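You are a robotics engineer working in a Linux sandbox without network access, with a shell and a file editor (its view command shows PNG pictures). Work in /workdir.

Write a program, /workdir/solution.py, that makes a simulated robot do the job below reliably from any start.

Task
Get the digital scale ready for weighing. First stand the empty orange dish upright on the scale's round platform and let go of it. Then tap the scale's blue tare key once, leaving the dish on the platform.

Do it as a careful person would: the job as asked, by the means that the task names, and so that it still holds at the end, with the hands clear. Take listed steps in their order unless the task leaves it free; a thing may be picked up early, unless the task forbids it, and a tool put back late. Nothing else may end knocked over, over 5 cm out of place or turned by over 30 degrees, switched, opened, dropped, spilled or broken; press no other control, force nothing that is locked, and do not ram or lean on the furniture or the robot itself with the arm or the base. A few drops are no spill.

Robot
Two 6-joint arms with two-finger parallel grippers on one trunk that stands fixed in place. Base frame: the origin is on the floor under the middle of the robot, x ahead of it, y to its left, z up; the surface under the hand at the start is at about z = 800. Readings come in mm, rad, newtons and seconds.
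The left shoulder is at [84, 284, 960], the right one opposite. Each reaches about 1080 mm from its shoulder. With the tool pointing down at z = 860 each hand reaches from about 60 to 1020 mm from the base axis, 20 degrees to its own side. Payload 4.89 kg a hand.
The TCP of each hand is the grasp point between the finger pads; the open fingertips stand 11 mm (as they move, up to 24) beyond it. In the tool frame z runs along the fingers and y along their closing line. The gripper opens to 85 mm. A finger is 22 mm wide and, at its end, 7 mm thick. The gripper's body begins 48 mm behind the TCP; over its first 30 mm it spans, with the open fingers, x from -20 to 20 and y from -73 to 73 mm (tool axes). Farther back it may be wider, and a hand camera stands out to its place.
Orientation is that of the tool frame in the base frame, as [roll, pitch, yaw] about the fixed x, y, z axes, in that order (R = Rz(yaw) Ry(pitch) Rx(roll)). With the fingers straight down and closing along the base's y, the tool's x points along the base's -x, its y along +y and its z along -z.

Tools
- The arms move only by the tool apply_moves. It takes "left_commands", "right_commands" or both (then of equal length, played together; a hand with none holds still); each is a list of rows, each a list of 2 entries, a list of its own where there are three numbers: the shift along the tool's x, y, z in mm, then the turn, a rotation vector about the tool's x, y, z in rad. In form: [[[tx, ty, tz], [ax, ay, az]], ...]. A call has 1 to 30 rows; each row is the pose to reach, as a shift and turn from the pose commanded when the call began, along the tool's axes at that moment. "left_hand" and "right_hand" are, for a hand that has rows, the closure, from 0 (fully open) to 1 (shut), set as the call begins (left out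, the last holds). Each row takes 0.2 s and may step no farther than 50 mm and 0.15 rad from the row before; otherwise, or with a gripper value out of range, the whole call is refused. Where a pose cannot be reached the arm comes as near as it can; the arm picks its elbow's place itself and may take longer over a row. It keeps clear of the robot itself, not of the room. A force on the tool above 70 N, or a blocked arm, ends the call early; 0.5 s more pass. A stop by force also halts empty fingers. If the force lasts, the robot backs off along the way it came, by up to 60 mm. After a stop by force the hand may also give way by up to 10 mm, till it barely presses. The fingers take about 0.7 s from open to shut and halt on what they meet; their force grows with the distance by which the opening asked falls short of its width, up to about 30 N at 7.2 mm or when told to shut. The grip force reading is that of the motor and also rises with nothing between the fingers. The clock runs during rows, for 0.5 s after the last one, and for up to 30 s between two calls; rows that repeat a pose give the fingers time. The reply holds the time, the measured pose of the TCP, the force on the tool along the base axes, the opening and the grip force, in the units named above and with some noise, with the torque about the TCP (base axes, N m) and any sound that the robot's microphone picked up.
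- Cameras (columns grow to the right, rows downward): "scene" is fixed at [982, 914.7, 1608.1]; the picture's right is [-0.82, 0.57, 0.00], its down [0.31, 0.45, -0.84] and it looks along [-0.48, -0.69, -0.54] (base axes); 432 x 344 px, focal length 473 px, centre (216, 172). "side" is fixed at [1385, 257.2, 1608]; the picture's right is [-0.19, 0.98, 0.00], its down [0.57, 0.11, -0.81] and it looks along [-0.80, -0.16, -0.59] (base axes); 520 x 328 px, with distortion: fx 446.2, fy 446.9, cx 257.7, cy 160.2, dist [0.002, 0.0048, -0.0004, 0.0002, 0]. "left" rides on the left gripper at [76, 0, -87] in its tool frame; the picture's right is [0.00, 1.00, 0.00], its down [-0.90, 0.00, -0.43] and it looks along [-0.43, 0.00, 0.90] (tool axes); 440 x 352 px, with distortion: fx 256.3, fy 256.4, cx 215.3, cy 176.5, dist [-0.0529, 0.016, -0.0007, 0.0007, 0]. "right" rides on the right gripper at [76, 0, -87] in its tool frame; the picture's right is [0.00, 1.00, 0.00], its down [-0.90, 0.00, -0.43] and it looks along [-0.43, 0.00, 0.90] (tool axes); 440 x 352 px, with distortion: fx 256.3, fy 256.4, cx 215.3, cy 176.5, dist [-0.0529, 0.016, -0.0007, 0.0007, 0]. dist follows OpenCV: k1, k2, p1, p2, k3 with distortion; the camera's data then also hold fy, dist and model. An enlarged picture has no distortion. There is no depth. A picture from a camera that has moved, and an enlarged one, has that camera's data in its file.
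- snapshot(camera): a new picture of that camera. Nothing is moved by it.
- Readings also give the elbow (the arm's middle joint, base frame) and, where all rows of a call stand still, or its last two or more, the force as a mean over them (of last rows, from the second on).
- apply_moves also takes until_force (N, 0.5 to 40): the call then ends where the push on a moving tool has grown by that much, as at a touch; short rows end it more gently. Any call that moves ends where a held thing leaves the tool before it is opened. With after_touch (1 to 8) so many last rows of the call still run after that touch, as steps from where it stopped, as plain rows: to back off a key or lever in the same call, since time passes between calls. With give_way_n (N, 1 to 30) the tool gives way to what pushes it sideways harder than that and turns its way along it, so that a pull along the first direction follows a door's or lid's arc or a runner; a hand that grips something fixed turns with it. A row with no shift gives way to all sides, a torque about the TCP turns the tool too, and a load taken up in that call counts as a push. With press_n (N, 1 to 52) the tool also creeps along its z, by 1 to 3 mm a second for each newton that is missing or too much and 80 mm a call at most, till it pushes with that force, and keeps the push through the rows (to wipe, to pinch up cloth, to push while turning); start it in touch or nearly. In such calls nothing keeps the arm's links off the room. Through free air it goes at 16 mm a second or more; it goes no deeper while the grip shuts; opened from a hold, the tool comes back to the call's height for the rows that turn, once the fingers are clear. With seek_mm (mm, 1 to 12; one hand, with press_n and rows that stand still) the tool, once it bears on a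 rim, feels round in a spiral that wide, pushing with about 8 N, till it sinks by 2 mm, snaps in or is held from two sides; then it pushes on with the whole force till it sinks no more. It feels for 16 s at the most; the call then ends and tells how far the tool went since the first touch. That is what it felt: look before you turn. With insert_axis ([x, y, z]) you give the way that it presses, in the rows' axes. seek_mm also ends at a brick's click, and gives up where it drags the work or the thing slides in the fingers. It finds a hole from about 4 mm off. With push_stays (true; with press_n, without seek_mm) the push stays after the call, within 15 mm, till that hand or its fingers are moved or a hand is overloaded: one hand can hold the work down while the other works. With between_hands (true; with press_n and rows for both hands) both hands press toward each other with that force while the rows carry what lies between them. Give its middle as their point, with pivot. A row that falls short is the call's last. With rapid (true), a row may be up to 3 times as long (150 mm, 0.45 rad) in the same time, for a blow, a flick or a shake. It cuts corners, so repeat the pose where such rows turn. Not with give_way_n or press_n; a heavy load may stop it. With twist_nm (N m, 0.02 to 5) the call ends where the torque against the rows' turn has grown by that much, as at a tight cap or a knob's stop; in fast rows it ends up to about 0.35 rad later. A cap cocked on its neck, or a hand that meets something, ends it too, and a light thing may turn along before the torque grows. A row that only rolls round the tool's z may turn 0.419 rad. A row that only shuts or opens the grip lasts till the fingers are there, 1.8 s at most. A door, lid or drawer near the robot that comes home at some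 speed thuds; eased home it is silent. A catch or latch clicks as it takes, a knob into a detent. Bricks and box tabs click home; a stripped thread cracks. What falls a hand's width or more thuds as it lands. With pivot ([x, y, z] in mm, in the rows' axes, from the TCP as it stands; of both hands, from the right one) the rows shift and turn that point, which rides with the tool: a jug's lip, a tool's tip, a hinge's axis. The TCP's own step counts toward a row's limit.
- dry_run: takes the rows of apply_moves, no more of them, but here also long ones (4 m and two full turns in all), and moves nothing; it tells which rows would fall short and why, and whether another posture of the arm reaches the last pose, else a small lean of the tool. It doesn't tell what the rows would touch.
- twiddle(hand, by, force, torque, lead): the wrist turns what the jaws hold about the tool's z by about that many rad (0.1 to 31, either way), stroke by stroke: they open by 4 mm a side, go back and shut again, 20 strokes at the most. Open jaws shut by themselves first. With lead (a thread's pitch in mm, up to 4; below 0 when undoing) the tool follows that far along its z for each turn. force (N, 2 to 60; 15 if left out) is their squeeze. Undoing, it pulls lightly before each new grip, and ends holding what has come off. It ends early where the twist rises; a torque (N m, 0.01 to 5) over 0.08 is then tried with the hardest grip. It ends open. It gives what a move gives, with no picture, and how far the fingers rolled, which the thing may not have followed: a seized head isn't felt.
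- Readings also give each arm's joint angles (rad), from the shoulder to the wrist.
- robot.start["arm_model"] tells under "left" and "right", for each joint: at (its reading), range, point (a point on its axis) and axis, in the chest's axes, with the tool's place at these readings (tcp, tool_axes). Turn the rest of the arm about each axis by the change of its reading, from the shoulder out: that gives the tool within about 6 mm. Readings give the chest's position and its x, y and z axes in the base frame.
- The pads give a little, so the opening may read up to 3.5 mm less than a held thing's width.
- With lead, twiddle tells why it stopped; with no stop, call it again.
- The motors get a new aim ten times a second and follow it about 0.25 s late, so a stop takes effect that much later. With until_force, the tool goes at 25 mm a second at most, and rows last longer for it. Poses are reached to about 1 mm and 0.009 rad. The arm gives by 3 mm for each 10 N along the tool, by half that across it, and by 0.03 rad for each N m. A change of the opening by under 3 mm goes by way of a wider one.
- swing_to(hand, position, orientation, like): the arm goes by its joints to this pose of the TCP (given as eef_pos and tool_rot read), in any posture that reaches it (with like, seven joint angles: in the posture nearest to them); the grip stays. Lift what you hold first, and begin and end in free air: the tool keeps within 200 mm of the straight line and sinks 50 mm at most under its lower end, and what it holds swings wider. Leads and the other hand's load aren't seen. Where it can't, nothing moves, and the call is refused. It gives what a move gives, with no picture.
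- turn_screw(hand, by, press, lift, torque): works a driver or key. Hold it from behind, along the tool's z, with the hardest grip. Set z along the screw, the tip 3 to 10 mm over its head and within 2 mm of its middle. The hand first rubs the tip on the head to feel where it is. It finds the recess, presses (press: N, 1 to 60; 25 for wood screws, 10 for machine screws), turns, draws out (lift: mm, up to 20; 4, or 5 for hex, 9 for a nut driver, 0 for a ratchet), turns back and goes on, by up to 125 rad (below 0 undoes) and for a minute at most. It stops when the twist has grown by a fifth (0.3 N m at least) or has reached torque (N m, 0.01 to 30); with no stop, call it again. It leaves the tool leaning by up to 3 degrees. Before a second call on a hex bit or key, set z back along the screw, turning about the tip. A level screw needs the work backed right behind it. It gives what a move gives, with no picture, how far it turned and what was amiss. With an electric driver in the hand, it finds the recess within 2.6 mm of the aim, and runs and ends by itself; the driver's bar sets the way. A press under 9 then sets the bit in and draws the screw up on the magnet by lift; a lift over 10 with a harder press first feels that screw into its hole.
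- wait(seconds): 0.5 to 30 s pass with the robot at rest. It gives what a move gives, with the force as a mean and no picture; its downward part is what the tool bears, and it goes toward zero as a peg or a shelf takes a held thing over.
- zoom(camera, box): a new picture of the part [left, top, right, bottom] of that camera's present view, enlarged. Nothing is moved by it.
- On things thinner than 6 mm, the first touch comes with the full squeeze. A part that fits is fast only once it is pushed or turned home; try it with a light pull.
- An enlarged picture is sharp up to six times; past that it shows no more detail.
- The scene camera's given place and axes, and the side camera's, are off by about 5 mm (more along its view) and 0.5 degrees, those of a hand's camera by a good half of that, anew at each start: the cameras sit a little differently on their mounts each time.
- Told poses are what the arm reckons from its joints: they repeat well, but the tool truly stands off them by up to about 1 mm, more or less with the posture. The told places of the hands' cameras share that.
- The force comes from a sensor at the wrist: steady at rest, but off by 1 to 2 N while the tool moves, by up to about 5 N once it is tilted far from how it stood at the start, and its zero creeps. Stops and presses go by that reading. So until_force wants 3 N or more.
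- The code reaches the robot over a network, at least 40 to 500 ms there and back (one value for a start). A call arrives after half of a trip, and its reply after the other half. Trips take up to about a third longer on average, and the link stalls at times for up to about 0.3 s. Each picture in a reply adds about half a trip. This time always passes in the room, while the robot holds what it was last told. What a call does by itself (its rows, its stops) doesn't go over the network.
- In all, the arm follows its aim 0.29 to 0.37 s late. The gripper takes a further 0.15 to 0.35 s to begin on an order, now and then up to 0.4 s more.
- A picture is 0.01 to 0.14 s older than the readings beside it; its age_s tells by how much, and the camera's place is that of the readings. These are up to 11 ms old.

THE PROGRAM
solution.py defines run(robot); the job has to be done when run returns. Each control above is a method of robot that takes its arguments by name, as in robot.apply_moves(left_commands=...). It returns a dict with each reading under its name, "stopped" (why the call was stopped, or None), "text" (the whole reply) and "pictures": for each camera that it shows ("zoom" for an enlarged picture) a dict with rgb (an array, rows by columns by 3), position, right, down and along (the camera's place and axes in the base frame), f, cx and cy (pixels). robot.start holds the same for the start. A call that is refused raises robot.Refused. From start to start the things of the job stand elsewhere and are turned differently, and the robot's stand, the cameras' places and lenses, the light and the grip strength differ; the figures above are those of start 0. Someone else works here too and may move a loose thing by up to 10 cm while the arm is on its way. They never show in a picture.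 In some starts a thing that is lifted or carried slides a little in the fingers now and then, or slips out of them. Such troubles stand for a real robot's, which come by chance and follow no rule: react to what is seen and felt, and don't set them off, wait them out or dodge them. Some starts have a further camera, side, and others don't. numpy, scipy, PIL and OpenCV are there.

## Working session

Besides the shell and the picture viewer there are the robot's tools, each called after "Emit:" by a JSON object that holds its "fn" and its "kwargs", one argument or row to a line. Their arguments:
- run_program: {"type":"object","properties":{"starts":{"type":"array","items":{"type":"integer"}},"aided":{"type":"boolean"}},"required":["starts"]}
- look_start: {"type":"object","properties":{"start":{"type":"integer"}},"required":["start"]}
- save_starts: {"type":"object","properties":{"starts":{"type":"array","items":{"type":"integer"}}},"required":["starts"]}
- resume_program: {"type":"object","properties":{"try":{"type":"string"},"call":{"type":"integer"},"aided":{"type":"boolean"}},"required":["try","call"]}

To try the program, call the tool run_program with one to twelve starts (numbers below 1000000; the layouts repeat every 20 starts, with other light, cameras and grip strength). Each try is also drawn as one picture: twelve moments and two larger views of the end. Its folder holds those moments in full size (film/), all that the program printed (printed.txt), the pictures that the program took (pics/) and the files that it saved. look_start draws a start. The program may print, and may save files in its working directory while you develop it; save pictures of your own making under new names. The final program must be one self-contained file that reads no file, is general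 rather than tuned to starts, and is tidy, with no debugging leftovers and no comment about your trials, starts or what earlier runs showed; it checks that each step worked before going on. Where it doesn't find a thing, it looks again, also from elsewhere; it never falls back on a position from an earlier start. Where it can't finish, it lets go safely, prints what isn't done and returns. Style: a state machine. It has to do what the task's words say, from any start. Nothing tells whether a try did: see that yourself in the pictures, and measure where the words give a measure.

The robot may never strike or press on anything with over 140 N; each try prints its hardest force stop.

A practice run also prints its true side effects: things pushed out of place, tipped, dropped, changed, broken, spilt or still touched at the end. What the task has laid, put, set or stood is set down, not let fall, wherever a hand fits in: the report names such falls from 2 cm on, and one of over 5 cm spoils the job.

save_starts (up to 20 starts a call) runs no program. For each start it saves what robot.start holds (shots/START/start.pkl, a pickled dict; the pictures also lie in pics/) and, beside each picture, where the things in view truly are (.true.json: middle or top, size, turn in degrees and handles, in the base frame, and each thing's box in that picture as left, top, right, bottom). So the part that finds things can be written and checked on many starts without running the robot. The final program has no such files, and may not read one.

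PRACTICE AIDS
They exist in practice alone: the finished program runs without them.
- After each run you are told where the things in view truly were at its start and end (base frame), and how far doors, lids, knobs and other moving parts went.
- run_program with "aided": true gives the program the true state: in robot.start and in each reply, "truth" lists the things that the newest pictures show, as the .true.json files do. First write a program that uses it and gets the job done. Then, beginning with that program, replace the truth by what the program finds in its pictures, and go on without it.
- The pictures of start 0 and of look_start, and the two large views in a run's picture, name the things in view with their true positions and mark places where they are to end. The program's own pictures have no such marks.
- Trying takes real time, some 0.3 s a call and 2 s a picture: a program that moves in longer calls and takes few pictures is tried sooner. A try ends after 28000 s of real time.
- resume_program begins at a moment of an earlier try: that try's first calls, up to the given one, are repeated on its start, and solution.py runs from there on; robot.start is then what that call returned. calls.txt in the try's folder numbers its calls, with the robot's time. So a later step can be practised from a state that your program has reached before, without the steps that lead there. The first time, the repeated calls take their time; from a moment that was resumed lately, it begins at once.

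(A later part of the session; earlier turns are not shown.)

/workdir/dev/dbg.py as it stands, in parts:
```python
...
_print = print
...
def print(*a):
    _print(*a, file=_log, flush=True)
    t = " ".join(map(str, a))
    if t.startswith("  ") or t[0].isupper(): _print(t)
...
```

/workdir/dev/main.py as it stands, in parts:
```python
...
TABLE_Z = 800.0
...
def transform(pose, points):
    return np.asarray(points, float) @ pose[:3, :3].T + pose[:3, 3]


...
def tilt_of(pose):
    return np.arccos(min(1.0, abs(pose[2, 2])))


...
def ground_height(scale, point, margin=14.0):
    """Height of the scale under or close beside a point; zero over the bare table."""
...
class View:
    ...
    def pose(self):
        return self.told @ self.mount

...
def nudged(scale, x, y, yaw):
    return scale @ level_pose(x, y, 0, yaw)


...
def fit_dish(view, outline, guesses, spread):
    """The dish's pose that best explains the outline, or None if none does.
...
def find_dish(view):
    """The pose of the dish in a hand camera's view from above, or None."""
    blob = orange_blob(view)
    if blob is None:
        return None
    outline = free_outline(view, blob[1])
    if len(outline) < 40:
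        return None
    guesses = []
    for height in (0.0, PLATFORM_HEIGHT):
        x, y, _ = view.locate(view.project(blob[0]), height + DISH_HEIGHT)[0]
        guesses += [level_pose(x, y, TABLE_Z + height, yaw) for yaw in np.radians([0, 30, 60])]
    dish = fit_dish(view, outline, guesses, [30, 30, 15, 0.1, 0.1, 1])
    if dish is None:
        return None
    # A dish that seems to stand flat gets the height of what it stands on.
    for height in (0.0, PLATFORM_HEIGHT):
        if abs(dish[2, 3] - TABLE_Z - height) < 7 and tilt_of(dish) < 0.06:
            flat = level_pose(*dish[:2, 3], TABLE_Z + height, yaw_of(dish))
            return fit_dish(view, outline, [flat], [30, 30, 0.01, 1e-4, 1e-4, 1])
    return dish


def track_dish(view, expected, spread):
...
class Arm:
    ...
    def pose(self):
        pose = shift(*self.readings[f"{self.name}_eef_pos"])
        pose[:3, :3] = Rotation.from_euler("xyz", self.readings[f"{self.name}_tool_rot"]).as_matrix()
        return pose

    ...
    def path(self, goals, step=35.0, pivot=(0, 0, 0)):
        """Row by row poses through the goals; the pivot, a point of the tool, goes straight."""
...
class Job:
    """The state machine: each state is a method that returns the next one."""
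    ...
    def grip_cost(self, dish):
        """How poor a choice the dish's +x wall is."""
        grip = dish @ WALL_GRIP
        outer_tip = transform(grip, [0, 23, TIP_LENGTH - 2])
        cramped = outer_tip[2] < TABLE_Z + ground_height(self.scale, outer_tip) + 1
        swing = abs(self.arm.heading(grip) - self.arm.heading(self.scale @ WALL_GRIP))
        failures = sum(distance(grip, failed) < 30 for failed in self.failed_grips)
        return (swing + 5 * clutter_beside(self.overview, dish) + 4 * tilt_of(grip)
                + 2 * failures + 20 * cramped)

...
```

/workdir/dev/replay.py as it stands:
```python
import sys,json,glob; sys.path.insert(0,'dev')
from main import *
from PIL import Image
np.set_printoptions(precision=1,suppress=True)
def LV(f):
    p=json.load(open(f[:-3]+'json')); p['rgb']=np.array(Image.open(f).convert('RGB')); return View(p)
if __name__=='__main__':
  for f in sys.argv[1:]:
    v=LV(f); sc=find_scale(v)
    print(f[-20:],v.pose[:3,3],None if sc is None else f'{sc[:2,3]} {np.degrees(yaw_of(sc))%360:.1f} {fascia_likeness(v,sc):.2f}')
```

Emit:
{"fn": "run_program", "kwargs": {
  "starts": [1,4,8,11,0,17],
  "aided": true
}}

```text
start 1: the program ran to its end; ended at 115 s after 77 calls; force stops 0; side effects: none; picture: runs/012_start1/film.png
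truly, at the start (base frame, mm): plastic dish middle [250.0, 17.0, 818.0], turned -8.0 degrees; scale platform top [665.0, -57.0, 836.0], turned -90.0 degrees; tare key middle [564.0, -95.0, 826.0], slid to -0.0 (shut 0.0, open 2.0); spiral cracker middle [718.0, -327.0, 905.0], turned -84.0 degrees; spiral cracker middle [668.0, -316.0, 891.0], turned -31.0 degrees; spiral cracker middle [651.0, -313.0, 890.0], turned 90.0 degrees; cracker bag middle [792.0, 170.0, 862.0], turned -81.0 degrees; label bowl middle [623.0, 143.0, 822.0], turned -90.0 degrees; spiral cracker middle [690.0, -297.0, 888.0], turned 111.0 degrees; spiral cracker middle [735.0, -314.0, 903.0], turned -120.0 degrees; spiral cracker middle [653.0, -378.0, 906.0], turned -138.0 degrees; spiral cracker middle [634.0, -362.0, 900.0], turned -104.0 degrees; spiral cracker middle [692.0, -338.0, 891.0], turned 124.0 degrees; spiral cracker middle [648.0, -321.0, 884.0], turned -81.0 degrees; snack label middle [627.0, 141.0, 810.0], turned -112.0 degrees; label backing middle [627.0, 141.0, 810.0], turned -112.0 degrees
truly, at the end (base frame, mm): plastic dish middle [665.0, -56.0, 854.0], turned 178.0 degrees; scale platform top [665.0, -57.0, 836.0], turned -90.0 degrees; tare key middle [564.0, -95.0, 826.0], slid to -0.0 (shut 0.0, open 2.0); bucket lid middle [422.0, -572.0, 981.0], turned -90.0 degrees; round scale platform middle [665.0, -57.0, 831.0], turned -92.0 degrees; power key middle [564.0, -73.0, 826.0], slid to -0.0 (shut 0.0, open 2.0); digital scale middle [635.0, -56.0, 814.0], turned -92.0 degrees; tape roll middle [688.0, 45.0, 833.0], turned to 0.0 degrees (shut 0.0, open 360.0); spiral cracker middle [636.0, -179.0, 827.0], turned 5.0 degrees; spiral cracker middle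 [583.0, -162.0, 823.0], turned 29.0 degrees; tape dispenser middle [673.0, 44.0, 822.0], turned -86.0 degrees; spiral cracker middle [612.0, -161.0, 816.0], turned 10.0 degrees; spiral cracker middle [655.0, -176.0, 821.0], turned -70.0 degrees; spiral cracker middle [676.0, -158.0, 816.0], turned 0.0 degrees; spiral cracker middle [612.0, -186.0, 821.0], turned -20.0 degrees; spiral cracker middle [561.0, -165.0, 816.0], turned -80.0 degrees
truly, parts that move: tare key slides from 0 (shut) to 2 (open) mm: -0 at the start, -0 to -0 on the way, -0 at the end; tape roll turns from 0 (shut) to 360 (open) degrees: 0 at the start, 0 to 0 on the way, 0 at the end; power key slides from 0 (shut) to 2 (open) mm: -0 at the start, -0 to -0 on the way, -0 at the end
DROP at 165
  the wall is not between the fingers
Done: the dish stands 1.1 mm from the platform's middle and the tare key was tapped.

start 4: the program ran to its end; ended at 147 s after 92 calls; force stops 0; side effects: none; picture: runs/012_start4/film.png
truly, at the start (base frame, mm): plastic dish middle [285.0, 222.0, 818.0], turned 79.0 degrees; scale platform top [665.0, -7.0, 836.0], turned -90.0 degrees; tare key middle [564.0, -45.0, 826.0], slid to -0.0 (shut 0.0, open 2.0); spiral cracker middle [651.0, -263.0, 890.0], turned 90.0 degrees; spiral cracker middle [668.0, -266.0, 891.0], turned -31.0 degrees; spiral cracker middle [690.0, -247.0, 888.0], turned 111.0 degrees; spiral cracker middle [648.0, -271.0, 884.0], turned -81.0 degrees; spiral cracker middle [718.0, -277.0, 905.0], turned -84.0 degrees; spiral cracker middle [634.0, -312.0, 900.0], turned -104.0 degrees; spiral cracker middle [735.0, -264.0, 903.0], turned -120.0 degrees; spiral cracker middle [692.0, -280.0, 885.0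], turned -37.0 degrees; spiral cracker middle [692.0, -288.0, 891.0], turned 124.0 degrees; spiral cracker middle [652.0, -301.0, 886.0], turned -38.0 degrees; spiral cracker middle [653.0, -328.0, 906.0], turned -138.0 degrees; spiral cracker middle [621.0, -297.0, 878.0], turned -118.0 degrees; spiral cracker middle [680.0, -258.0, 869.0], turned 157.0 degrees
truly, at the end (base frame, mm): plastic dish middle [665.0, -7.0, 854.0], turned -91.0 degrees; scale platform top [665.0, -7.0, 836.0], turned -90.0 degrees; tare key middle [564.0, -45.0, 826.0], slid to -0.0 (shut 0.0, open 2.0); bucket lid middle [422.0, -522.0, 981.0], turned -90.0 degrees; round scale platform middle [665.0, -7.0, 831.0], turned -92.0 degrees; power key middle [564.0, -23.0, 826.0], slid to -0.0 (shut 0.0, open 2.0); digital scale middle [635.0, -6.0, 814.0], turned -92.0 degrees; tape roll middle [688.0, 95.0, 833.0], turned to 0.0 degrees (shut 0.0, open 360.0); spiral cracker middle [636.0, -129.0, 827.0], turned 5.0 degrees; spiral cracker middle [583.0, -112.0, 823.0], turned 29.0 degrees; spiral cracker middle [612.0, -111.0, 816.0], turned 10.0 degrees; tape dispenser middle [673.0, 94.0, 822.0], turned -86.0 degrees; spiral cracker middle [655.0, -126.0, 821.0], turned -70.0 degrees; spiral cracker middle [676.0, -108.0, 816.0], turned 0.0 degrees; spiral cracker middle [612.0, -136.0, 821.0], turned -20.0 degrees; spiral cracker middle [561.0, -115.0, 816.0], turned -80.0 degrees
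truly, parts that move: tare key slides from 0 (shut) to 2 (open) mm: -0 at the start, -0 to -0 on the way, -0 at the end; power key slides from 0 (shut) to 2 (open) mm: -0 at the start, -0 to -0 on the way, -0 at the end; tape roll turns from 0 (shut) to 360 (open) degrees: 0 at the start, 0 to 0 on the way, 0 at the end
DROP at 140
  the dish is not where it was
  the wall is not between the fingers
Done: the dish stands 0.2 mm from the platform's middle and the tare key was tapped.

start 8: the program ran to its end; ended at 107 s after 74 calls; force stops 0; side effects: none; picture: runs/012_start8/film.png
truly, at the start (base frame, mm): plastic dish middle [301.0, 9.0, 818.0], turned -56.0 degrees; scale platform top [665.0, -107.0, 836.0], turned -90.0 degrees; tare key middle [564.0, -145.0, 826.0], slid to -0.0 (shut 0.0, open 2.0); cracker bag middle [757.0, 240.0, 861.0], turned -99.0 degrees; cracker bag middle [719.0, 201.0, 821.0], turned -96.0 degrees; cracker bag middle [792.0, 120.0, 862.0], turned -81.0 degrees; cracker bag middle [727.0, 304.0, 819.0], turned -101.0 degrees; label bowl middle [623.0, 93.0, 822.0], turned -90.0 degrees; cheese stick bag middle [552.0, 284.0, 813.0], turned 132.0 degrees; snack label middle [616.0, 97.0, 809.0], turned -80.0 degrees; label backing middle [615.0, 99.0, 808.0], turned -30.0 degrees; label backing middle [616.0, 97.0, 809.0], turned -80.0 degrees; snack label middle [627.0, 91.0, 810.0], turned -112.0 degrees; label backing middle [627.0, 91.0, 810.0], turned -112.0 degrees; label backing middle [619.0, 98.0, 806.0], turned -55.0 degrees; snack label middle [631.0, 89.0, 808.0], turned -98.0 degrees
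truly, at the end (base frame, mm): plastic dish middle [665.0, -107.0, 854.0], turned -2.0 degrees; scale platform top [666.0, -107.0, 836.0], turned -90.0 degrees; tare key middle [564.0, -146.0, 826.0], slid to -0.0 (shut 0.0, open 2.0); round scale platform middle [666.0, -107.0, 831.0], turned -92.0 degrees; bucket lid middle [422.0, -622.0, 981.0], turned -90.0 degrees; power key middle [564.0, -123.0, 826.0], slid to -0.0 (shut 0.0, open 2.0); digital scale middle [635.0, -106.0, 814.0], turned -92.0 degrees; tape roll middle [688.0, -5.0, 833.0], turned to 0.0 degrees (shut 0.0, open 360.0); spiral cracker middle [636.0, -229.0, 827.0], turned 5.0 degrees; spiral cracker middle [583.0, -212.0, 823.0], turned 29.0 degrees; spiral cracker middle [612.0, -211.0, 816.0], turned 10.0 degrees; tape dispenser middle [673.0, -6.0, 822.0], turned -86.0 degrees; spiral cracker middle [655.0, -226.0, 821.0], turned -70.0 degrees; spiral cracker middle [676.0, -208.0, 816.0], turned 0.0 degrees; spiral cracker middle [612.0, -236.0, 821.0], turned -20.0 degrees; spiral cracker middle [561.0, -215.0, 816.0], turned -80.0 degrees
truly, parts that move: tare key slides from 0 (shut) to 2 (open) mm: -0 at the start, -0 to -0 on the way, -0 at the end; power key slides from 0 (shut) to 2 (open) mm: -0 at the start, -0 to -0 on the way, -0 at the end; tape roll turns from 0 (shut) to 360 (open) degrees: 0 at the start, 0 to 0 on the way, 0 at the end
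  the dish is not where it was
DROP at 115
Done: the dish stands 0.2 mm from the platform's middle and the tare key was tapped.

start 11: the program ran to its end; ended at 107 s after 67 calls; force stops 0; side effects: none; picture: runs/012_start11/film.png
truly, at the start (base frame, mm): plastic dish middle [405.0, 38.0, 818.0], turned -2.0 degrees; scale platform top [665.0, -7.0, 836.0], turned -90.0 degrees; tare key middle [564.0, -45.0, 826.0], slid to -0.0 (shut 0.0, open 2.0); spiral cracker middle [634.0, -312.0, 900.0], turned -104.0 degrees; spiral cracker middle [653.0, -328.0, 906.0], turned -138.0 degrees; spiral cracker middle [651.0, -263.0, 890.0], turned 90.0 degrees; spiral cracker middle [621.0, -297.0, 878.0], turned -118.0 degrees; spiral cracker middle [648.0, -271.0, 884.0], turned -81.0 degrees; spiral cracker middle [639.0, -349.0, 893.0], turned 24.0 degrees; spiral cracker middle [652.0, -301.0, 886.0], turned -38.0 degrees; spiral cracker middle [668.0, -266.0, 891.0], turned -31.0 degrees; spiral cracker middle [667.0, -322.0, 896.0], turned 92.0 degrees; spiral cracker middle [672.0, -351.0, 903.0], turned -48.0 degrees; spiral cracker middle [628.0, -325.0, 870.0], turned -113.0 degrees; spiral cracker middle [664.0, -345.0, 892.0], turned -149.0 degrees; spiral cracker middle [658.0, -349.0, 889.0], turned 51.0 degrees
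truly, at the end (base frame, mm): plastic dish middle [665.0, -7.0, 854.0], turned -2.0 degrees; scale platform top [666.0, -7.0, 836.0], turned -90.0 degrees; tare key middle [564.0, -46.0, 826.0], slid to -0.0 (shut 0.0, open 2.0); bucket lid middle [422.0, -522.0, 981.0], turned -90.0 degrees; round scale platform middle [666.0, -7.0, 831.0], turned -92.0 degrees; power key middle [564.0, -23.0, 826.0], slid to -0.0 (shut 0.0, open 2.0); digital scale middle [635.0, -6.0, 814.0], turned -92.0 degrees; tape roll middle [689.0, 95.0, 833.0], turned to 0.0 degrees (shut 0.0, open 360.0); spiral cracker middle [583.0, -112.0, 823.0], turned 29.0 degrees; spiral cracker middle [636.0, -129.0, 827.0], turned 5.0 degrees; spiral cracker middle [612.0, -111.0, 816.0], turned 10.0 degrees; tape dispenser middle [674.0, 94.0, 822.0], turned -86.0 degrees; spiral cracker middle [655.0, -126.0, 821.0], turned -70.0 degrees; spiral cracker middle [676.0, -108.0, 816.0], turned 0.0 degrees; spiral cracker middle [612.0, -136.0, 821.0], turned -20.0 degrees; spiral cracker middle [561.0, -115.0, 816.0], turned -80.0 degrees
truly, parts that move: tare key slides from 0 (shut) to 2 (open) mm: -0 at the start, -0 to -0 on the way, -0 at the end; power key slides from 0 (shut) to 2 (open) mm: -0 at the start, -0 to -0 on the way, -0 at the end; tape roll turns from 0 (shut) to 360 (open) degrees: 0 at the start, 0 to 0 on the way, 0 at the end
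DROP at 90
Done: the dish stands 0.5 mm from the platform's middle and the tare key was tapped.

start 0: the program ran to its end; ended at 142 s after 93 calls; force stops 0; side effects: none; picture: runs/012_start0/film.png
truly, at the start (base frame, mm): plastic dish middle [306.0, 318.0, 818.0], turned 94.0 degrees; scale platform top [665.0, -7.0, 836.0], turned -90.0 degrees; tare key middle [564.0, -45.0, 826.0], slid to -0.0 (shut 0.0, open 2.0); spiral cracker middle [651.0, -263.0, 890.0], turned 90.0 degrees; spiral cracker middle [668.0, -266.0, 891.0], turned -31.0 degrees; spiral cracker middle [648.0, -271.0, 884.0], turned -81.0 degrees; spiral cracker middle [690.0, -247.0, 888.0], turned 111.0 degrees; spiral cracker middle [634.0, -312.0, 900.0], turned -104.0 degrees; spiral cracker middle [718.0, -277.0, 905.0], turned -84.0 degrees; spiral cracker middle [653.0, -328.0, 906.0], turned -138.0 degrees; spiral cracker middle [652.0, -301.0, 886.0], turned -38.0 degrees; spiral cracker middle [621.0, -297.0, 878.0], turned -118.0 degrees; spiral cracker middle [692.0, -288.0, 891.0], turned 124.0 degrees; spiral cracker middle [692.0, -280.0, 885.0], turned -37.0 degrees; spiral cracker middle [680.0, -258.0, 869.0], turned 157.0 degrees; spiral cracker middle [735.0, -264.0, 903.0], turned -120.0 degrees
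truly, at the end (base frame, mm): plastic dish middle [666.0, -7.0, 854.0], turned -92.0 degrees; scale platform top [665.0, -7.0, 836.0], turned -90.0 degrees; tare key middle [564.0, -45.0, 826.0], slid to -0.0 (shut 0.0, open 2.0); bucket lid middle [422.0, -522.0, 981.0], turned -90.0 degrees; round scale platform middle [665.0, -7.0, 831.0], turned -92.0 degrees; power key middle [564.0, -23.0, 826.0], slid to -0.0 (shut 0.0, open 2.0); digital scale middle [635.0, -6.0, 814.0], turned -92.0 degrees; tape roll middle [688.0, 95.0, 833.0], turned to 0.0 degrees (shut 0.0, open 360.0); spiral cracker middle [636.0, -129.0, 827.0], turned 5.0 degrees; spiral cracker middle [583.0, -112.0, 823.0], turned 29.0 degrees; spiral cracker middle [612.0, -111.0, 816.0], turned 10.0 degrees; tape dispenser middle [673.0, 94.0, 822.0], turned -86.0 degrees; spiral cracker middle [655.0, -126.0, 821.0], turned -70.0 degrees; spiral cracker middle [676.0, -108.0, 816.0], turned 0.0 degrees; spiral cracker middle [612.0, -136.0, 821.0], turned -20.0 degrees; spiral cracker middle [561.0, -115.0, 816.0], turned -80.0 degrees
truly, parts that move: tare key slides from 0 (shut) to 2 (open) mm: -0 at the start, -0 to -0 on the way, -0 at the end; power key slides from 0 (shut) to 2 (open) mm: -0 at the start, -0 to -0 on the way, -0 at the end; tape roll turns from 0 (shut) to 360 (open) degrees: 0 at the start, 0 to 0 on the way, 0 at the end
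  the dish is not where it was
  the dish has slid 15 mm in the fingers
DROP at 60
Done: the dish stands 0.5 mm from the platform's middle and the tare key was tapped.

start 17: the program ran to its end; ended at 115 s after 76 calls; force stops 0; side effects: none; picture: runs/012_start17/film.png
truly, at the start (base frame, mm): plastic dish middle [290.0, 79.0, 818.0], turned -138.0 degrees; scale platform top [665.0, -107.0, 836.0], turned -90.0 degrees; tare key middle [564.0, -145.0, 826.0], slid to -0.0 (shut 0.0, open 2.0); label bowl middle [623.0, 93.0, 822.0], turned -90.0 degrees; label backing middle [615.0, 99.0, 808.0], turned -30.0 degrees; snack label middle [616.0, 97.0, 809.0], turned -80.0 degrees; label backing middle [616.0, 97.0, 809.0], turned -80.0 degrees; snack label middle [627.0, 91.0, 810.0], turned -112.0 degrees; cheese stick bag middle [552.0, 284.0, 813.0], turned 132.0 degrees; label backing middle [627.0, 91.0, 810.0], turned -112.0 degrees; snack label middle [621.0, 85.0, 809.0], turned -65.0 degrees; label backing middle [621.0, 85.0, 808.0], turned -65.0 degrees; label backing middle [631.0, 89.0, 807.0], turned -98.0 degrees; cracker bag middle [719.0, 201.0, 821.0], turned -96.0 degrees; spiral cracker middle [651.0, -363.0, 890.0], turned 90.0 degrees; cracker bag middle [757.0, 240.0, 861.0], turned -99.0 degrees
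truly, at the end (base frame, mm): plastic dish middle [665.0, -107.0, 854.0], turned -2.0 degrees; scale platform top [666.0, -107.0, 836.0], turned -90.0 degrees; tare key middle [564.0, -145.0, 826.0], slid to -0.0 (shut 0.0, open 2.0); round scale platform middle [666.0, -107.0, 831.0], turned -92.0 degrees; bucket lid middle [422.0, -622.0, 981.0], turned -90.0 degrees; power key middle [564.0, -123.0, 826.0], slid to -0.0 (shut 0.0, open 2.0); digital scale middle [635.0, -106.0, 814.0], turned -92.0 degrees; tape roll middle [688.0, -5.0, 833.0], turned to 0.0 degrees (shut 0.0, open 360.0); spiral cracker middle [583.0, -212.0, 823.0], turned 29.0 degrees; spiral cracker middle [636.0, -229.0, 827.0], turned 5.0 degrees; spiral cracker middle [612.0, -211.0, 816.0], turned 10.0 degrees; tape dispenser middle [673.0, -6.0, 822.0], turned -86.0 degrees; spiral cracker middle [655.0, -226.0, 821.0], turned -70.0 degrees; spiral cracker middle [676.0, -208.0, 816.0], turned 0.0 degrees; spiral cracker middle [612.0, -236.0, 821.0], turned -20.0 degrees; spiral cracker middle [561.0, -215.0, 816.0], turned -80.0 degrees
truly, parts that move: tare key slides from 0 (shut) to 2 (open) mm: -0 at the start, -0 to -0 on the way, -0 at the end; power key slides from 0 (shut) to 2 (open) mm: -0 at the start, -0 to -0 on the way, -0 at the end; tape roll turns from 0 (shut) to 360 (open) degrees: 0 at the start, 0 to 0 on the way, 0 at the end
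DROP at 30
Done: the dish stands 0.5 mm from the platform's middle and the tare key was tapped.
```

```bash
cd /workdir && for s in 1 4; do echo == $s; grep -v "refine_scale\|find_scale\|joints\|dry:" runs/012_start$s/log.txt | sed 's/^       //' | cut -c1-150 | awk '/DROP/{f=1} f&&/^seek_dish/{g=1} g{print} g&&/^carry/{exit}'; done; echo == 0;  grep -v "refine_scale\|find_scale\|joints\|dry:" runs/012_start0/log.txt | sed 's/^       //' | cut -c1-150 | awk '/^lift/{g=1} g{print} g&&/^seek_dish/{exit}'
```

```text
== 1
== 4
== 0
lift
t=40.9 left 4 rows -> [346.4, 249.2, 864.8] F[-0.9, -0.4, -2.2] w2.7 g24.1  
TRUE dish [273.0, 246.0, 847.0] 92.0 0 [828.0, 865.0]
track_dish [271.8 246.9 827.2] yaw 1.8 tilt 0.7
carry
t=46.5 left 23 rows -> [463.0, 167.7, 865.6] F[-0.1, -0.7, -1.2] w2.7 g25.3  
t=50.1 left 14 rows -> [378.2, 97.4, 866.8] F[0.6, 0.1, 1.3] w2.7 g24.6  
TRUE dish [459.0, 95.0, 836.0] -93.0 1 [815.0, 856.0]
track_dish [457.8  94.5 815.9] yaw 177.0 tilt 0.5
  the dish has slid 15 mm in the fingers
recover
t=54.1 left 16 rows -> [378.6, 97.1, 848.0] F[0.5, -0.5, 2.2] w2.7 g25.0 stopped in row 16 (left hand): the force on the tool changed by as much as wa
t=56.3 left 5 rows -> [378.7, 97.2, 848.2] F[0.4, -0.3, 1.6] w31.9 g0.2  
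t=58.1 left 5 rows -> [351.0, 98.5, 899.2] F[0.8, -0.3, 1.7] w31.9 g0.0  
t=59.7 left 4 rows -> [350.5, 99.0, 1000.3] F[0.1, -0.2, 1.1] w31.9 g0.2  
seek_dish
```

```bash
cd /workdir && for s in 1 4; do echo == $s; grep -v "refine_scale\|find_scale\|joints\|dry:" runs/012_start$s/log.txt | sed 's/^       //' | cut -c1-130 | awk '/^hover/{f=1} f&&/^seek_dish/{g=1} g{print} g&&/^carry/{exit}'; done
```

```text
== 1
seek_dish
t=51.8 left 17 rows -> [464.8, 21.8, 1069.5] F[-0.1, 0.0, 0.3] w85.1 g0.0  
TRUE dish [508.0, 20.0, 833.0] 93.0 17 [787.0, 879.0]
find_dish [514.2  19.2 815.3] yaw 3.8 tilt 14.9
judge_dish
choose_wall
wall 4 cost 7.61 clutter 0.68
wall 92 cost 4.07 clutter 0.00
wall -176 cost 3.09 clutter 0.00
wall -88 cost 6.66 clutter 0.04
approach
t=57.5 left 23 rows -> [392.8, 20.9, 875.4] F[0.3, -0.9, -0.2] w31.7 g0.0  
TRUE dish [508.0, 20.0, 833.0] 93.0 17 [787.0, 879.0]
track_dish [512.4  18.8 815.1] yaw -176.1 tilt 16.4
grip
t=61.0 left 12 rows -> [429.7, 17.5, 832.4] F[0.9, -1.2, 0.4] w31.7 g0.1 stopped in row 12 (left hand): the force on the tool chan
t=62.7 left 5 rows -> [429.6, 17.5, 832.4] F[0.5, -1.0, 0.2] w31.7 g0.0  
t=64.3 left 5 rows -> [388.5, 19.6, 873.7] F[0.3, -0.9, -0.5] w31.7 g0.0  
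  the wall is not between the fingers
recover
t=66.0 left 5 rows -> [388.4, 20.6, 999.9] F[0.7, -0.9, -0.9] w31.7 g0.0  
seek_dish
t=70.8 left 20 rows -> [472.3, 19.2, 1070.0] F[-0.1, 0.3, -0.2] w85.1 g0.0  
TRUE dish [508.0, 20.0, 833.0] 93.0 17 [787.0, 879.0]
find_dish [513.7  19.3 815.2] yaw 3.8 tilt 14.1
judge_dish
choose_wall
wall 4 cost 7.55 clutter 0.66
wall 92 cost 4.05 clutter 0.00
wall -176 cost 5.03 clutter 0.00
wall -88 cost 6.64 clutter 0.04
approach
t=73.9 left 10 rows -> [489.9, 129.7, 889.6] F[1.6, -1.3, 0.8] w31.1 g0.1  
TRUE dish [508.0, 20.0, 833.0] 93.0 17 [787.0, 879.0]
track_dish [513.8  20.2 814.5] yaw 92.2 tilt 16.6
grip
t=77.2 left 12 rows -> [500.9, 97.3, 841.1] F[1.1, -1.7, 0.1] w31.1 g0.2  
TRUE dish [508.0, 20.0, 833.0] 93.0 17 [787.0, 879.0]
track_dish [514.3  19.3 814.6] yaw 93.4 tilt 17.6
t=79.5 left 5 rows -> [500.7, 98.2, 841.9] F[1.0, -1.4, 2.6] w4.0 g35.0  
lift
t=81.4 left 6 rows -> [501.4, 97.5, 896.5] F[1.0, -1.4, 0.0] w4.0 g35.2  
TRUE dish [508.0, 22.0, 886.0] 92.0 16 [842.0, 930.0]
track_dish [514.2  21.2 866.8] yaw 91.6 tilt 16.1
carry
== 4
seek_dish
t=58.4 left 17 rows -> [489.2, 58.0, 1070.4] F[-0.2, 0.8, -0.1] w85.1 g0.1  
TRUE dish [515.0, 59.0, 835.0] 177.0 21 [790.0, 880.0]
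find_dish [522.3  60.  819.7] yaw -3.3 tilt 15.3
judge_dish
choose_wall
wall -3 cost 5.74 clutter 0.29
wall 88 cost 3.50 clutter 0.02
wall 177 cost 3.02 clutter 0.00
wall -92 cost 7.65 clutter 0.05
approach
t=64.4 left 22 rows -> [401.8, 57.2, 879.1] F[-0.7, 2.5, -0.6] w31.2 g0.1  
TRUE dish [515.0, 59.0, 835.0] 177.0 21 [790.0, 880.0]
track_dish None
  the dish is not where it was
recover
t=66.6 left 5 rows -> [401.4, 57.9, 1000.4] F[-0.9, 2.4, -1.1] w31.2 g0.0  
seek_dish
t=71.5 left 19 rows -> [482.5, 59.1, 1070.2] F[-0.3, 0.3, 0.3] w85.1 g0.1  
TRUE dish [515.0, 59.0, 835.0] 177.0 21 [790.0, 880.0]
find_dish [522.   58.9 819.5] yaw -3.5 tilt 15.2
judge_dish
choose_wall
wall -3 cost 5.61 clutter 0.28
wall 88 cost 3.69 clutter 0.02
wall 177 cost 3.06 clutter 0.00
wall -92 cost 7.48 clutter 0.04
approach
t=77.5 left 22 rows -> [399.7, 59.4, 877.9] F[-0.9, 2.1, -1.1] w31.7 g0.0  
TRUE dish [515.0, 59.0, 835.0] 177.0 21 [790.0, 880.0]
track_dish [514.6  60.4 819.9] yaw 176.0 tilt 16.4
t=79.1 left 2 rows -> [392.0, 63.2, 875.5] F[-0.1, 2.5, -0.9] w31.7 g0.1  
TRUE dish [515.0, 59.0, 835.0] 177.0 21 [790.0, 880.0]
track_dish [514.1  59.6 820.8] yaw 176.7 tilt 17.7
grip
t=82.7 left 12 rows -> [432.1, 62.6, 833.2] F[-0.8, 2.6, -1.5] w31.7 g0.1  
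TRUE dish [515.0, 59.0, 835.0] 177.0 21 [790.0, 880.0]
track_dish None
t=84.8 left 5 rows -> [432.1, 62.7, 833.2] F[-1.4, 2.3, -0.9] w31.7 g0.0  
t=86.6 left 5 rows -> [389.8, 63.3, 872.5] F[-0.8, 2.4, -1.2] w31.7 g0.0  
  the wall is not between the fingers
recover
t=88.5 left 5 rows -> [389.9, 64.0, 1000.2] F[-0.6, 2.3, -1.1] w31.7 g0.0  
seek_dish
t=93.5 left 20 rows -> [474.8, 59.1, 1070.0] F[0.1, 0.5, 0.0] w85.1 g0.0  
TRUE dish [515.0, 59.0, 835.0] 177.0 21 [790.0, 880.0]
find_dish [522.4  58.6 819.2] yaw -3.1 tilt 15.5
judge_dish
choose_wall
wall -3 cost 5.48 clutter 0.27
wall 88 cost 3.75 clutter 0.02
wall 177 cost 5.10 clutter 0.00
wall -92 cost 7.50 clutter 0.06
approach
t=96.9 left 9 rows -> [503.5, 157.6, 908.0] F[1.0, -0.4, -2.4] w31.2 g0.0  
TRUE dish [515.0, 59.0, 835.0] 177.0 21 [790.0, 880.0]
track_dish [521.7  62.4 819.6] yaw 86.9 tilt 17.8
t=98.6 left 2 rows -> [500.4, 164.1, 905.1] F[1.4, -0.1, -2.4] w31.2 g0.1  
TRUE dish [515.0, 59.0, 835.0] 177.0 21 [790.0, 880.0]
track_dish [522.9  60.9 818.8] yaw 87.4 tilt 19.9
t=100.2 left 2 rows -> [497.9, 164.1, 901.3] F[0.8, -0.2, -2.7] w31.2 g0.0  
TRUE dish [515.0, 59.0, 835.0] 177.0 21 [790.0, 880.0]
track_dish [523.5  59.3 817.8] yaw 87.3 tilt 20.9
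grip
t=104.0 left 13 rows -> [513.5, 134.3, 851.4] F[1.0, 0.3, -2.8] w31.2 g0.1  
TRUE dish [515.0, 59.0, 835.0] 177.0 21 [790.0, 880.0]
track_dish [524.1  56.5 817.3] yaw 88.2 tilt 21.6
t=106.8 left 5 rows -> [513.4, 134.5, 851.5] F[0.8, -0.4, -2.5] w2.9 g25.1  
lift
t=108.8 left 6 rows -> [513.3, 134.2, 906.3] F[1.2, -0.4, -3.3] w2.9 g25.5  
TRUE dish [516.0, 60.0, 889.0] 177.0 21 [844.0, 934.0]
track_dish [524.4  57.8 870.8] yaw 87.3 tilt 21.3
carry
```

```bash
cd /workdir && python - <<'E'
s=open('dev/main.py').read()
def rep(a,b):
    global s
    assert s.count(a)==1,(s.count(a),a)
    s=s.replace(a,b)
rep('''            return fit_dish(view, outline, [flat], [30, 30, 0.01, 1e-4, 1e-4, 1])
    return dish
''','''            return fit_dish(view, outline, [flat], [30, 30, 0.01, 1e-4, 1e-4, 1])
    # One that clearly leans is fitted again without the pull toward level.
    return dish if tilt_of(dish) < 0.1 else fit_dish(view, outline, [dish], [30, 30, 15, 0.3, 0.3, 1])
''')
rep('''        cramped = outer_tip[2] < TABLE_Z + ground_height(self.scale, outer_tip) + 1
''','''        cramped = outer_tip[2] < TABLE_Z + ground_height(self.scale, outer_tip) + 1 or tilt_of(grip) > 0.72
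''')
open('dev/main.py','w').write(s)
E
python - <<'E'
import sys; sys.path.insert(0,'/workdir/dev')
import os,re; os.chdir('/workdir')
from replay import *
for s in (1,4,8,11,0,17):
    d=f'runs/012_start{s}'
    L=open(d+'/log.txt').read().split('\n')
    tr=[L[i-1].strip() for i,l in enumerate(L) if 'find_dish' in l]
    fs=[f for f in sorted(glob.glob(d+'/pics/*_left.png')) if abs(LV(f).pose[2,3]-1157)<3 and '000_' not in f]
    for f,t in list(zip(fs,tr))[1:-2]:
        a=find_dish(LV(f)); print(s,t,'|',None if a is None else (transform(a,[0,0,18]),round(np.degrees(tilt_of(a)),1)))
E
```

```text
1 TRUE dish [508.0, 20.0, 833.0] 93.0 17 [787.0, 879.0] | (array([508.5,  22.2, 829.9]), np.float64(17.7))
1 TRUE dish [508.0, 20.0, 833.0] 93.0 17 [787.0, 879.0] | (array([508.3,  22.4, 829.9]), np.float64(16.9))
4 TRUE dish [515.0, 59.0, 835.0] 177.0 21 [790.0, 880.0] | (array([515.4,  54.9, 836.1]), np.float64(18.4))
4 TRUE dish [515.0, 59.0, 835.0] 177.0 21 [790.0, 880.0] | (array([514.9,  54.6, 835.9]), np.float64(19.3))
4 TRUE dish [515.0, 59.0, 835.0] 177.0 21 [790.0, 880.0] | (array([515.1,  54.7, 835.5]), np.float64(20.5))
8 TRUE dish [365.0, 29.0, 818.0] -43.0 0 [800.0, 836.0] | (array([363. ,  25.1, 818. ]), np.float64(0.0))
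8 TRUE dish [559.0, -58.0, 846.0] -4.0 5 [820.0, 872.0] | (array([556.8, -61.1, 846.6]), np.float64(5.3))
11 TRUE dish [584.0, 35.0, 851.0] -2.0 8 [821.0, 881.0] | (array([583.,  35., 854.]), np.float64(9.5))
0 TRUE dish [272.0, 245.0, 818.0] 92.0 0 [800.0, 836.0] | (array([270.4, 246. , 818. ]), np.float64(0.0))
0 TRUE dish [459.0, 95.0, 818.0] -92.0 0 [800.0, 836.0] | (array([458.5,  95.9, 818. ]), np.float64(0.0))
0 TRUE dish [612.0, 23.0, 855.0] -91.0 7 [828.0, 882.0] | (array([611.3,  23.6, 857.4]), np.float64(6.9))
17 TRUE dish [646.0, -94.0, 854.0] -3.0 0 [836.0, 872.0] | (array([646.6, -95.1, 854. ]), np.float64(0.0))
```

```bash
cd /workdir && cat > dev/fall.py <<'E'

_init = Job.__init__
def _init2(self, robot):
    _init(self, robot)
    self.k = int(abs(robot.start["left_eef_pos"][0]) * 10) % 6
    _print("VARIANT", ["scale belief off at key", "no room cams", "scale belief off at approach", "right arm", "right arm", "-"][self.k])
    if self.k in (3, 4): self.arm, self.idle_arm = self.idle_arm, self.arm
    if self.k == 1: self.room_cameras = []
Job.__init__ = _init2
_ap, _aim = Job.approach, Job.aim_at_key
def approach(self):
    if self.k == 2 and self.visits["approach"] == 1: self.scale = nudged(self.scale, 45, 70, 0.2)
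    return _ap(self)
def aim_at_key(self):
    if self.k == 0 and self.visits["aim_at_key"] == 1: self.scale = nudged(self.scale, 30, -50, 0.15)
    return _aim(self)
Job.approach, Job.aim_at_key = approach, aim_at_key
E
cat dev/main.py dev/dbg.py dev/fall.py > solution.py
```

```text
(no output)
```

Emit:
{"fn": "run_program", "kwargs": {
  "starts": [13,6,9,16],
  "aided": true
}}

```text
start 13: the program ran to its end; ended at 66 s after 48 calls; force stops 0; side effects: none; picture: runs/013_start13/film.png
truly, at the start (base frame, mm): plastic dish middle [347.0, -122.0, 818.0], turned 86.0 degrees; scale platform top [715.0, -57.0, 836.0], turned -90.0 degrees; tare key middle [614.0, -96.0, 826.0], slid to -0.0 (shut 0.0, open 2.0); bucket lid middle [472.0, -572.0, 981.0], turned -90.0 degrees; spiral cracker middle [684.0, -362.0, 900.0], turned -104.0 degrees; label bowl middle [673.0, 143.0, 822.0], turned -90.0 degrees; spiral cracker middle [689.0, -399.0, 893.0], turned 24.0 degrees; snack label middle [666.0, 147.0, 809.0], turned -80.0 degrees; label backing middle [666.0, 147.0, 809.0], turned -80.0 degrees; label backing middle [665.0, 149.0, 808.0], turned -30.0 degrees; spiral cracker middle [703.0, -378.0, 906.0], turned -138.0 degrees; snack label middle [671.0, 135.0, 809.0], turned -65.0 degrees; label backing middle [671.0, 135.0, 808.0], turned -65.0 degrees; snack label middle [677.0, 141.0, 810.0], turned -112.0 degrees; label backing middle [677.0, 141.0, 810.0], turned -112.0 degrees; spiral cracker middle [671.0, -347.0, 878.0], turned -118.0 degrees
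truly, at the end (base frame, mm): plastic dish middle [714.0, -57.0, 854.0], turned 178.0 degrees; scale platform top [715.0, -57.0, 836.0], turned -90.0 degrees; tare key middle [614.0, -95.0, 826.0], slid to -0.0 (shut 0.0, open 2.0); round scale platform middle [715.0, -57.0, 831.0], turned -92.0 degrees; power key middle [614.0, -73.0, 826.0], slid to -0.0 (shut 0.0, open 2.0); digital scale middle [685.0, -56.0, 814.0], turned -92.0 degrees; tape roll middle [738.0, 45.0, 833.0], turned to 0.0 degrees (shut 0.0, open 360.0); spiral cracker middle [633.0, -162.0, 823.0], turned 29.0 degrees; spiral cracker middle [686.0, -179.0, 827.0], turned 5.0 degrees; spiral cracker middle [662.0, -161.0, 816.0], turned 10.0 degrees; tape dispenser middle [723.0, 44.0, 822.0], turned -86.0 degrees; spiral cracker middle [705.0, -176.0, 821.0], turned -70.0 degrees; spiral cracker middle [726.0, -158.0, 816.0], turned 0.0 degrees; spiral cracker middle [662.0, -186.0, 821.0], turned -20.0 degrees; spiral cracker middle [611.0, -165.0, 816.0], turned -80.0 degrees; spiral cracker middle [711.0, -205.0, 817.0], turned -10.0 degrees
truly, parts that move: tare key slides from 0 (shut) to 2 (open) mm: -0 at the start, -0 to -0 on the way, -0 at the end; tape roll turns from 0 (shut) to 360 (open) degrees: 0 at the start, 0 to 0 on the way, 0 at the end; power key slides from 0 (shut) to 2 (open) mm: -0 at the start, -0 to -0 on the way, -0 at the end
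VARIANT right arm
Done: the dish stands 1.1 mm from the platform's middle and the tare key was tapped.

start 6: the program ran to its end; ended at 76 s after 56 calls; force stops 0; side effects: none; picture: runs/013_start6/film.png
truly, at the start (base frame, mm): plastic dish middle [263.0, 86.0, 818.0], turned -99.0 degrees; scale platform top [665.0, -7.0, 836.0], turned -90.0 degrees; tare key middle [564.0, -45.0, 826.0], slid to -0.0 (shut 0.0, open 2.0); spiral cracker middle [651.0, -263.0, 890.0], turned 90.0 degrees; spiral cracker middle [634.0, -312.0, 900.0], turned -104.0 degrees; spiral cracker middle [648.0, -271.0, 884.0], turned -81.0 degrees; spiral cracker middle [668.0, -266.0, 891.0], turned -31.0 degrees; spiral cracker middle [621.0, -297.0, 878.0], turned -118.0 degrees; spiral cracker middle [653.0, -328.0, 906.0], turned -138.0 degrees; spiral cracker middle [652.0, -301.0, 886.0], turned -38.0 degrees; spiral cracker middle [690.0, -247.0, 888.0], turned 111.0 degrees; spiral cracker middle [641.0, -284.0, 861.0], turned -154.0 degrees; spiral cracker middle [667.0, -322.0, 896.0], turned 92.0 degrees; spiral cracker middle [639.0, -349.0, 893.0], turned 24.0 degrees; spiral cracker middle [628.0, -325.0, 870.0], turned -113.0 degrees; spiral cracker middle [692.0, -288.0, 891.0], turned 124.0 degrees
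truly, at the end (base frame, mm): plastic dish middle [664.0, -7.0, 854.0], turned -1.0 degrees; scale platform top [665.0, -7.0, 836.0], turned -90.0 degrees; tare key middle [564.0, -45.0, 826.0], slid to -0.0 (shut 0.0, open 2.0); bucket lid middle [422.0, -522.0, 981.0], turned -90.0 degrees; round scale platform middle [665.0, -7.0, 831.0], turned -92.0 degrees; power key middle [564.0, -22.0, 826.0], slid to -0.0 (shut 0.0, open 2.0); digital scale middle [635.0, -6.0, 814.0], turned -92.0 degrees; tape roll middle [688.0, 95.0, 833.0], turned to 0.0 degrees (shut 0.0, open 360.0); spiral cracker middle [583.0, -112.0, 823.0], turned 29.0 degrees; spiral cracker middle [636.0, -129.0, 827.0], turned 5.0 degrees; spiral cracker middle [612.0, -111.0, 816.0], turned 10.0 degrees; tape dispenser middle [673.0, 94.0, 822.0], turned -86.0 degrees; spiral cracker middle [655.0, -126.0, 821.0], turned -70.0 degrees; spiral cracker middle [676.0, -108.0, 816.0], turned 0.0 degrees; spiral cracker middle [612.0, -136.0, 821.0], turned -20.0 degrees; spiral cracker middle [561.0, -115.0, 816.0], turned -80.0 degrees
truly, parts that move: tare key slides from 0 (shut) to 2 (open) mm: -0 at the start, -0 to -0 on the way, -0 at the end; power key slides from 0 (shut) to 2 (open) mm: -0 at the start, -0 to -0 on the way, -0 at the end; tape roll turns from 0 (shut) to 360 (open) degrees: 0 at the start, 0 to 0 on the way, 0 at the end
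VARIANT no room cams
Done: the dish stands 1.2 mm from the platform's middle and the tare key was tapped.

start 9: the program ran to its end; ended at 276 s after 180 calls; force stops 0; side effects: none; picture: runs/013_start9/film.png
truly, at the start (base frame, mm): plastic dish middle [399.0, 27.0, 818.0], turned -134.0 degrees; scale platform top [715.0, -107.0, 836.0], turned -90.0 degrees; tare key middle [614.0, -145.0, 826.0], slid to -0.0 (shut 0.0, open 2.0); spiral cracker middle [671.0, -397.0, 878.0], turned -118.0 degrees; spiral cracker middle [701.0, -363.0, 890.0], turned 90.0 degrees; spiral cracker middle [684.0, -412.0, 900.0], turned -104.0 degrees; spiral cracker middle [698.0, -371.0, 884.0], turned -81.0 degrees; spiral cracker middle [718.0, -366.0, 891.0], turned -31.0 degrees; spiral cracker middle [611.0, -215.0, 816.0], turned -80.0 degrees; spiral cracker middle [702.0, -401.0, 886.0], turned -38.0 degrees; spiral cracker middle [633.0, -212.0, 823.0], turned 29.0 degrees; spiral cracker middle [691.0, -384.0, 861.0], turned -154.0 degrees; spiral cracker middle [703.0, -428.0, 906.0], turned -138.0 degrees; spiral cracker middle [678.0, -425.0, 870.0], turned -113.0 degrees; spiral cracker middle [658.0, -261.0, 816.0], turned -5.0 degrees; spiral cracker middle [662.0, -235.0, 821.0], turned -20.0 degrees
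truly, at the end (base frame, mm): plastic dish middle [665.0, -177.0, 849.0], turned -81.0 degrees; scale platform top [716.0, -107.0, 836.0], turned -90.0 degrees; tare key middle [614.0, -145.0, 826.0], slid to -0.0 (shut 0.0, open 2.0); spiral cracker middle [607.0, -215.0, 815.0], turned -80.0 degrees; spiral cracker middle [628.0, -211.0, 820.0], turned 34.0 degrees; power key middle [615.0, -122.0, 826.0], slid to -0.0 (shut 0.0, open 2.0); spiral cracker middle [663.0, -237.0, 819.0], turned -19.0 degrees; spiral cracker middle [671.0, -199.0, 816.0], turned 8.0 degrees; spiral cracker middle [659.0, -261.0, 816.0], turned -4.0 degrees; spiral cracker middle [688.0, -230.0, 825.0], turned 1.0 degrees; spiral cracker middle [710.0, -231.0, 821.0], turned -74.0 degrees; digital scale middle [685.0, -106.0, 814.0], turned -92.0 degrees; zip bag bundle middle [697.0, -259.0, 806.0], turned -91.0 degrees; round scale platform middle [716.0, -107.0, 831.0], turned -92.0 degrees; spiral cracker middle [701.0, -363.0, 890.0], turned 90.0 degrees; bucket lid middle [472.0, -622.0, 981.0], turned -90.0 degrees
truly, parts that move: tare key slides from 0 (shut) to 2 (open) mm: -0 at the start, -0 to 1.5 on the way, -0 at the end; power key slides from 0 (shut) to 2 (open) mm: -0 at the start, -0 to -0 on the way, -0 at the end; tape roll turns from 0 (shut) to 360 (open) degrees: 0 at the start, 0 to 0 on the way, 0 at the end
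VARIANT scale belief off at approach
  the dish is not squarely over the platform
  the dish is not seated
  the dish is not seated
  the dish is not squarely over the platform
  the dish is not seated
  the dish is not squarely over the platform
  the dish is not seated
  the dish is not squarely over the platform
  the dish is not seated
Stopped, as hover did not lead on. Not done: the dish is not on the platform; the tare key is not tapped

start 16: the program ran to its end; ended at 84 s after 64 calls; force stops 0; side effects: none; picture: runs/013_start16/film.png
truly, at the start (base frame, mm): plastic dish middle [424.0, 128.0, 818.0], turned 89.0 degrees; scale platform top [665.0, -7.0, 836.0], turned -90.0 degrees; tare key middle [564.0, -45.0, 826.0], slid to -0.0 (shut 0.0, open 2.0); spiral cracker middle [653.0, -328.0, 906.0], turned -138.0 degrees; spiral cracker middle [634.0, -312.0, 900.0], turned -104.0 degrees; spiral cracker middle [651.0, -263.0, 890.0], turned 90.0 degrees; spiral cracker middle [668.0, -266.0, 891.0], turned -31.0 degrees; spiral cracker middle [648.0, -271.0, 884.0], turned -81.0 degrees; spiral cracker middle [667.0, -322.0, 896.0], turned 92.0 degrees; spiral cracker middle [718.0, -277.0, 905.0], turned -84.0 degrees; spiral cracker middle [652.0, -301.0, 886.0], turned -38.0 degrees; spiral cracker middle [692.0, -288.0, 891.0], turned 124.0 degrees; spiral cracker middle [690.0, -247.0, 888.0], turned 111.0 degrees; spiral cracker middle [692.0, -280.0, 885.0], turned -37.0 degrees; spiral cracker middle [666.0, -301.0, 880.0], turned -81.0 degrees; spiral cracker middle [672.0, -351.0, 903.0], turned -48.0 degrees
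truly, at the end (base frame, mm): plastic dish middle [665.0, -6.0, 854.0], turned 89.0 degrees; scale platform top [665.0, -7.0, 836.0], turned -90.0 degrees; tare key middle [564.0, -45.0, 826.0], slid to -0.0 (shut 0.0, open 2.0); bucket lid middle [422.0, -522.0, 981.0], turned -90.0 degrees; round scale platform middle [665.0, -7.0, 831.0], turned -92.0 degrees; power key middle [564.0, -23.0, 826.0], slid to -0.0 (shut 0.0, open 2.0); digital scale middle [635.0, -6.0, 814.0], turned -92.0 degrees; tape roll middle [688.0, 95.0, 833.0], turned to 0.0 degrees (shut 0.0, open 360.0); spiral cracker middle [583.0, -112.0, 823.0], turned 29.0 degrees; spiral cracker middle [636.0, -129.0, 827.0], turned 5.0 degrees; spiral cracker middle [612.0, -111.0, 816.0], turned 10.0 degrees; tape dispenser middle [673.0, 94.0, 822.0], turned -86.0 degrees; spiral cracker middle [655.0, -126.0, 821.0], turned -70.0 degrees; spiral cracker middle [676.0, -108.0, 816.0], turned 0.0 degrees; spiral cracker middle [612.0, -136.0, 821.0], turned -20.0 degrees; spiral cracker middle [561.0, -115.0, 816.0], turned -80.0 degrees
truly, parts that move: tare key slides from 0 (shut) to 2 (open) mm: -0 at the start, -0 to -0 on the way, -0 at the end; power key slides from 0 (shut) to 2 (open) mm: -0 at the start, -0 to -0 on the way, -0 at the end; tape roll turns from 0 (shut) to 360 (open) degrees: 0 at the start, 0 to 0 on the way, 0 at the end
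VARIANT scale belief off at key
  the wall is not between the fingers
  the key is not under the fingers
Done: the dish stands 0.5 mm from the platform's middle and the tare key was tapped.
```

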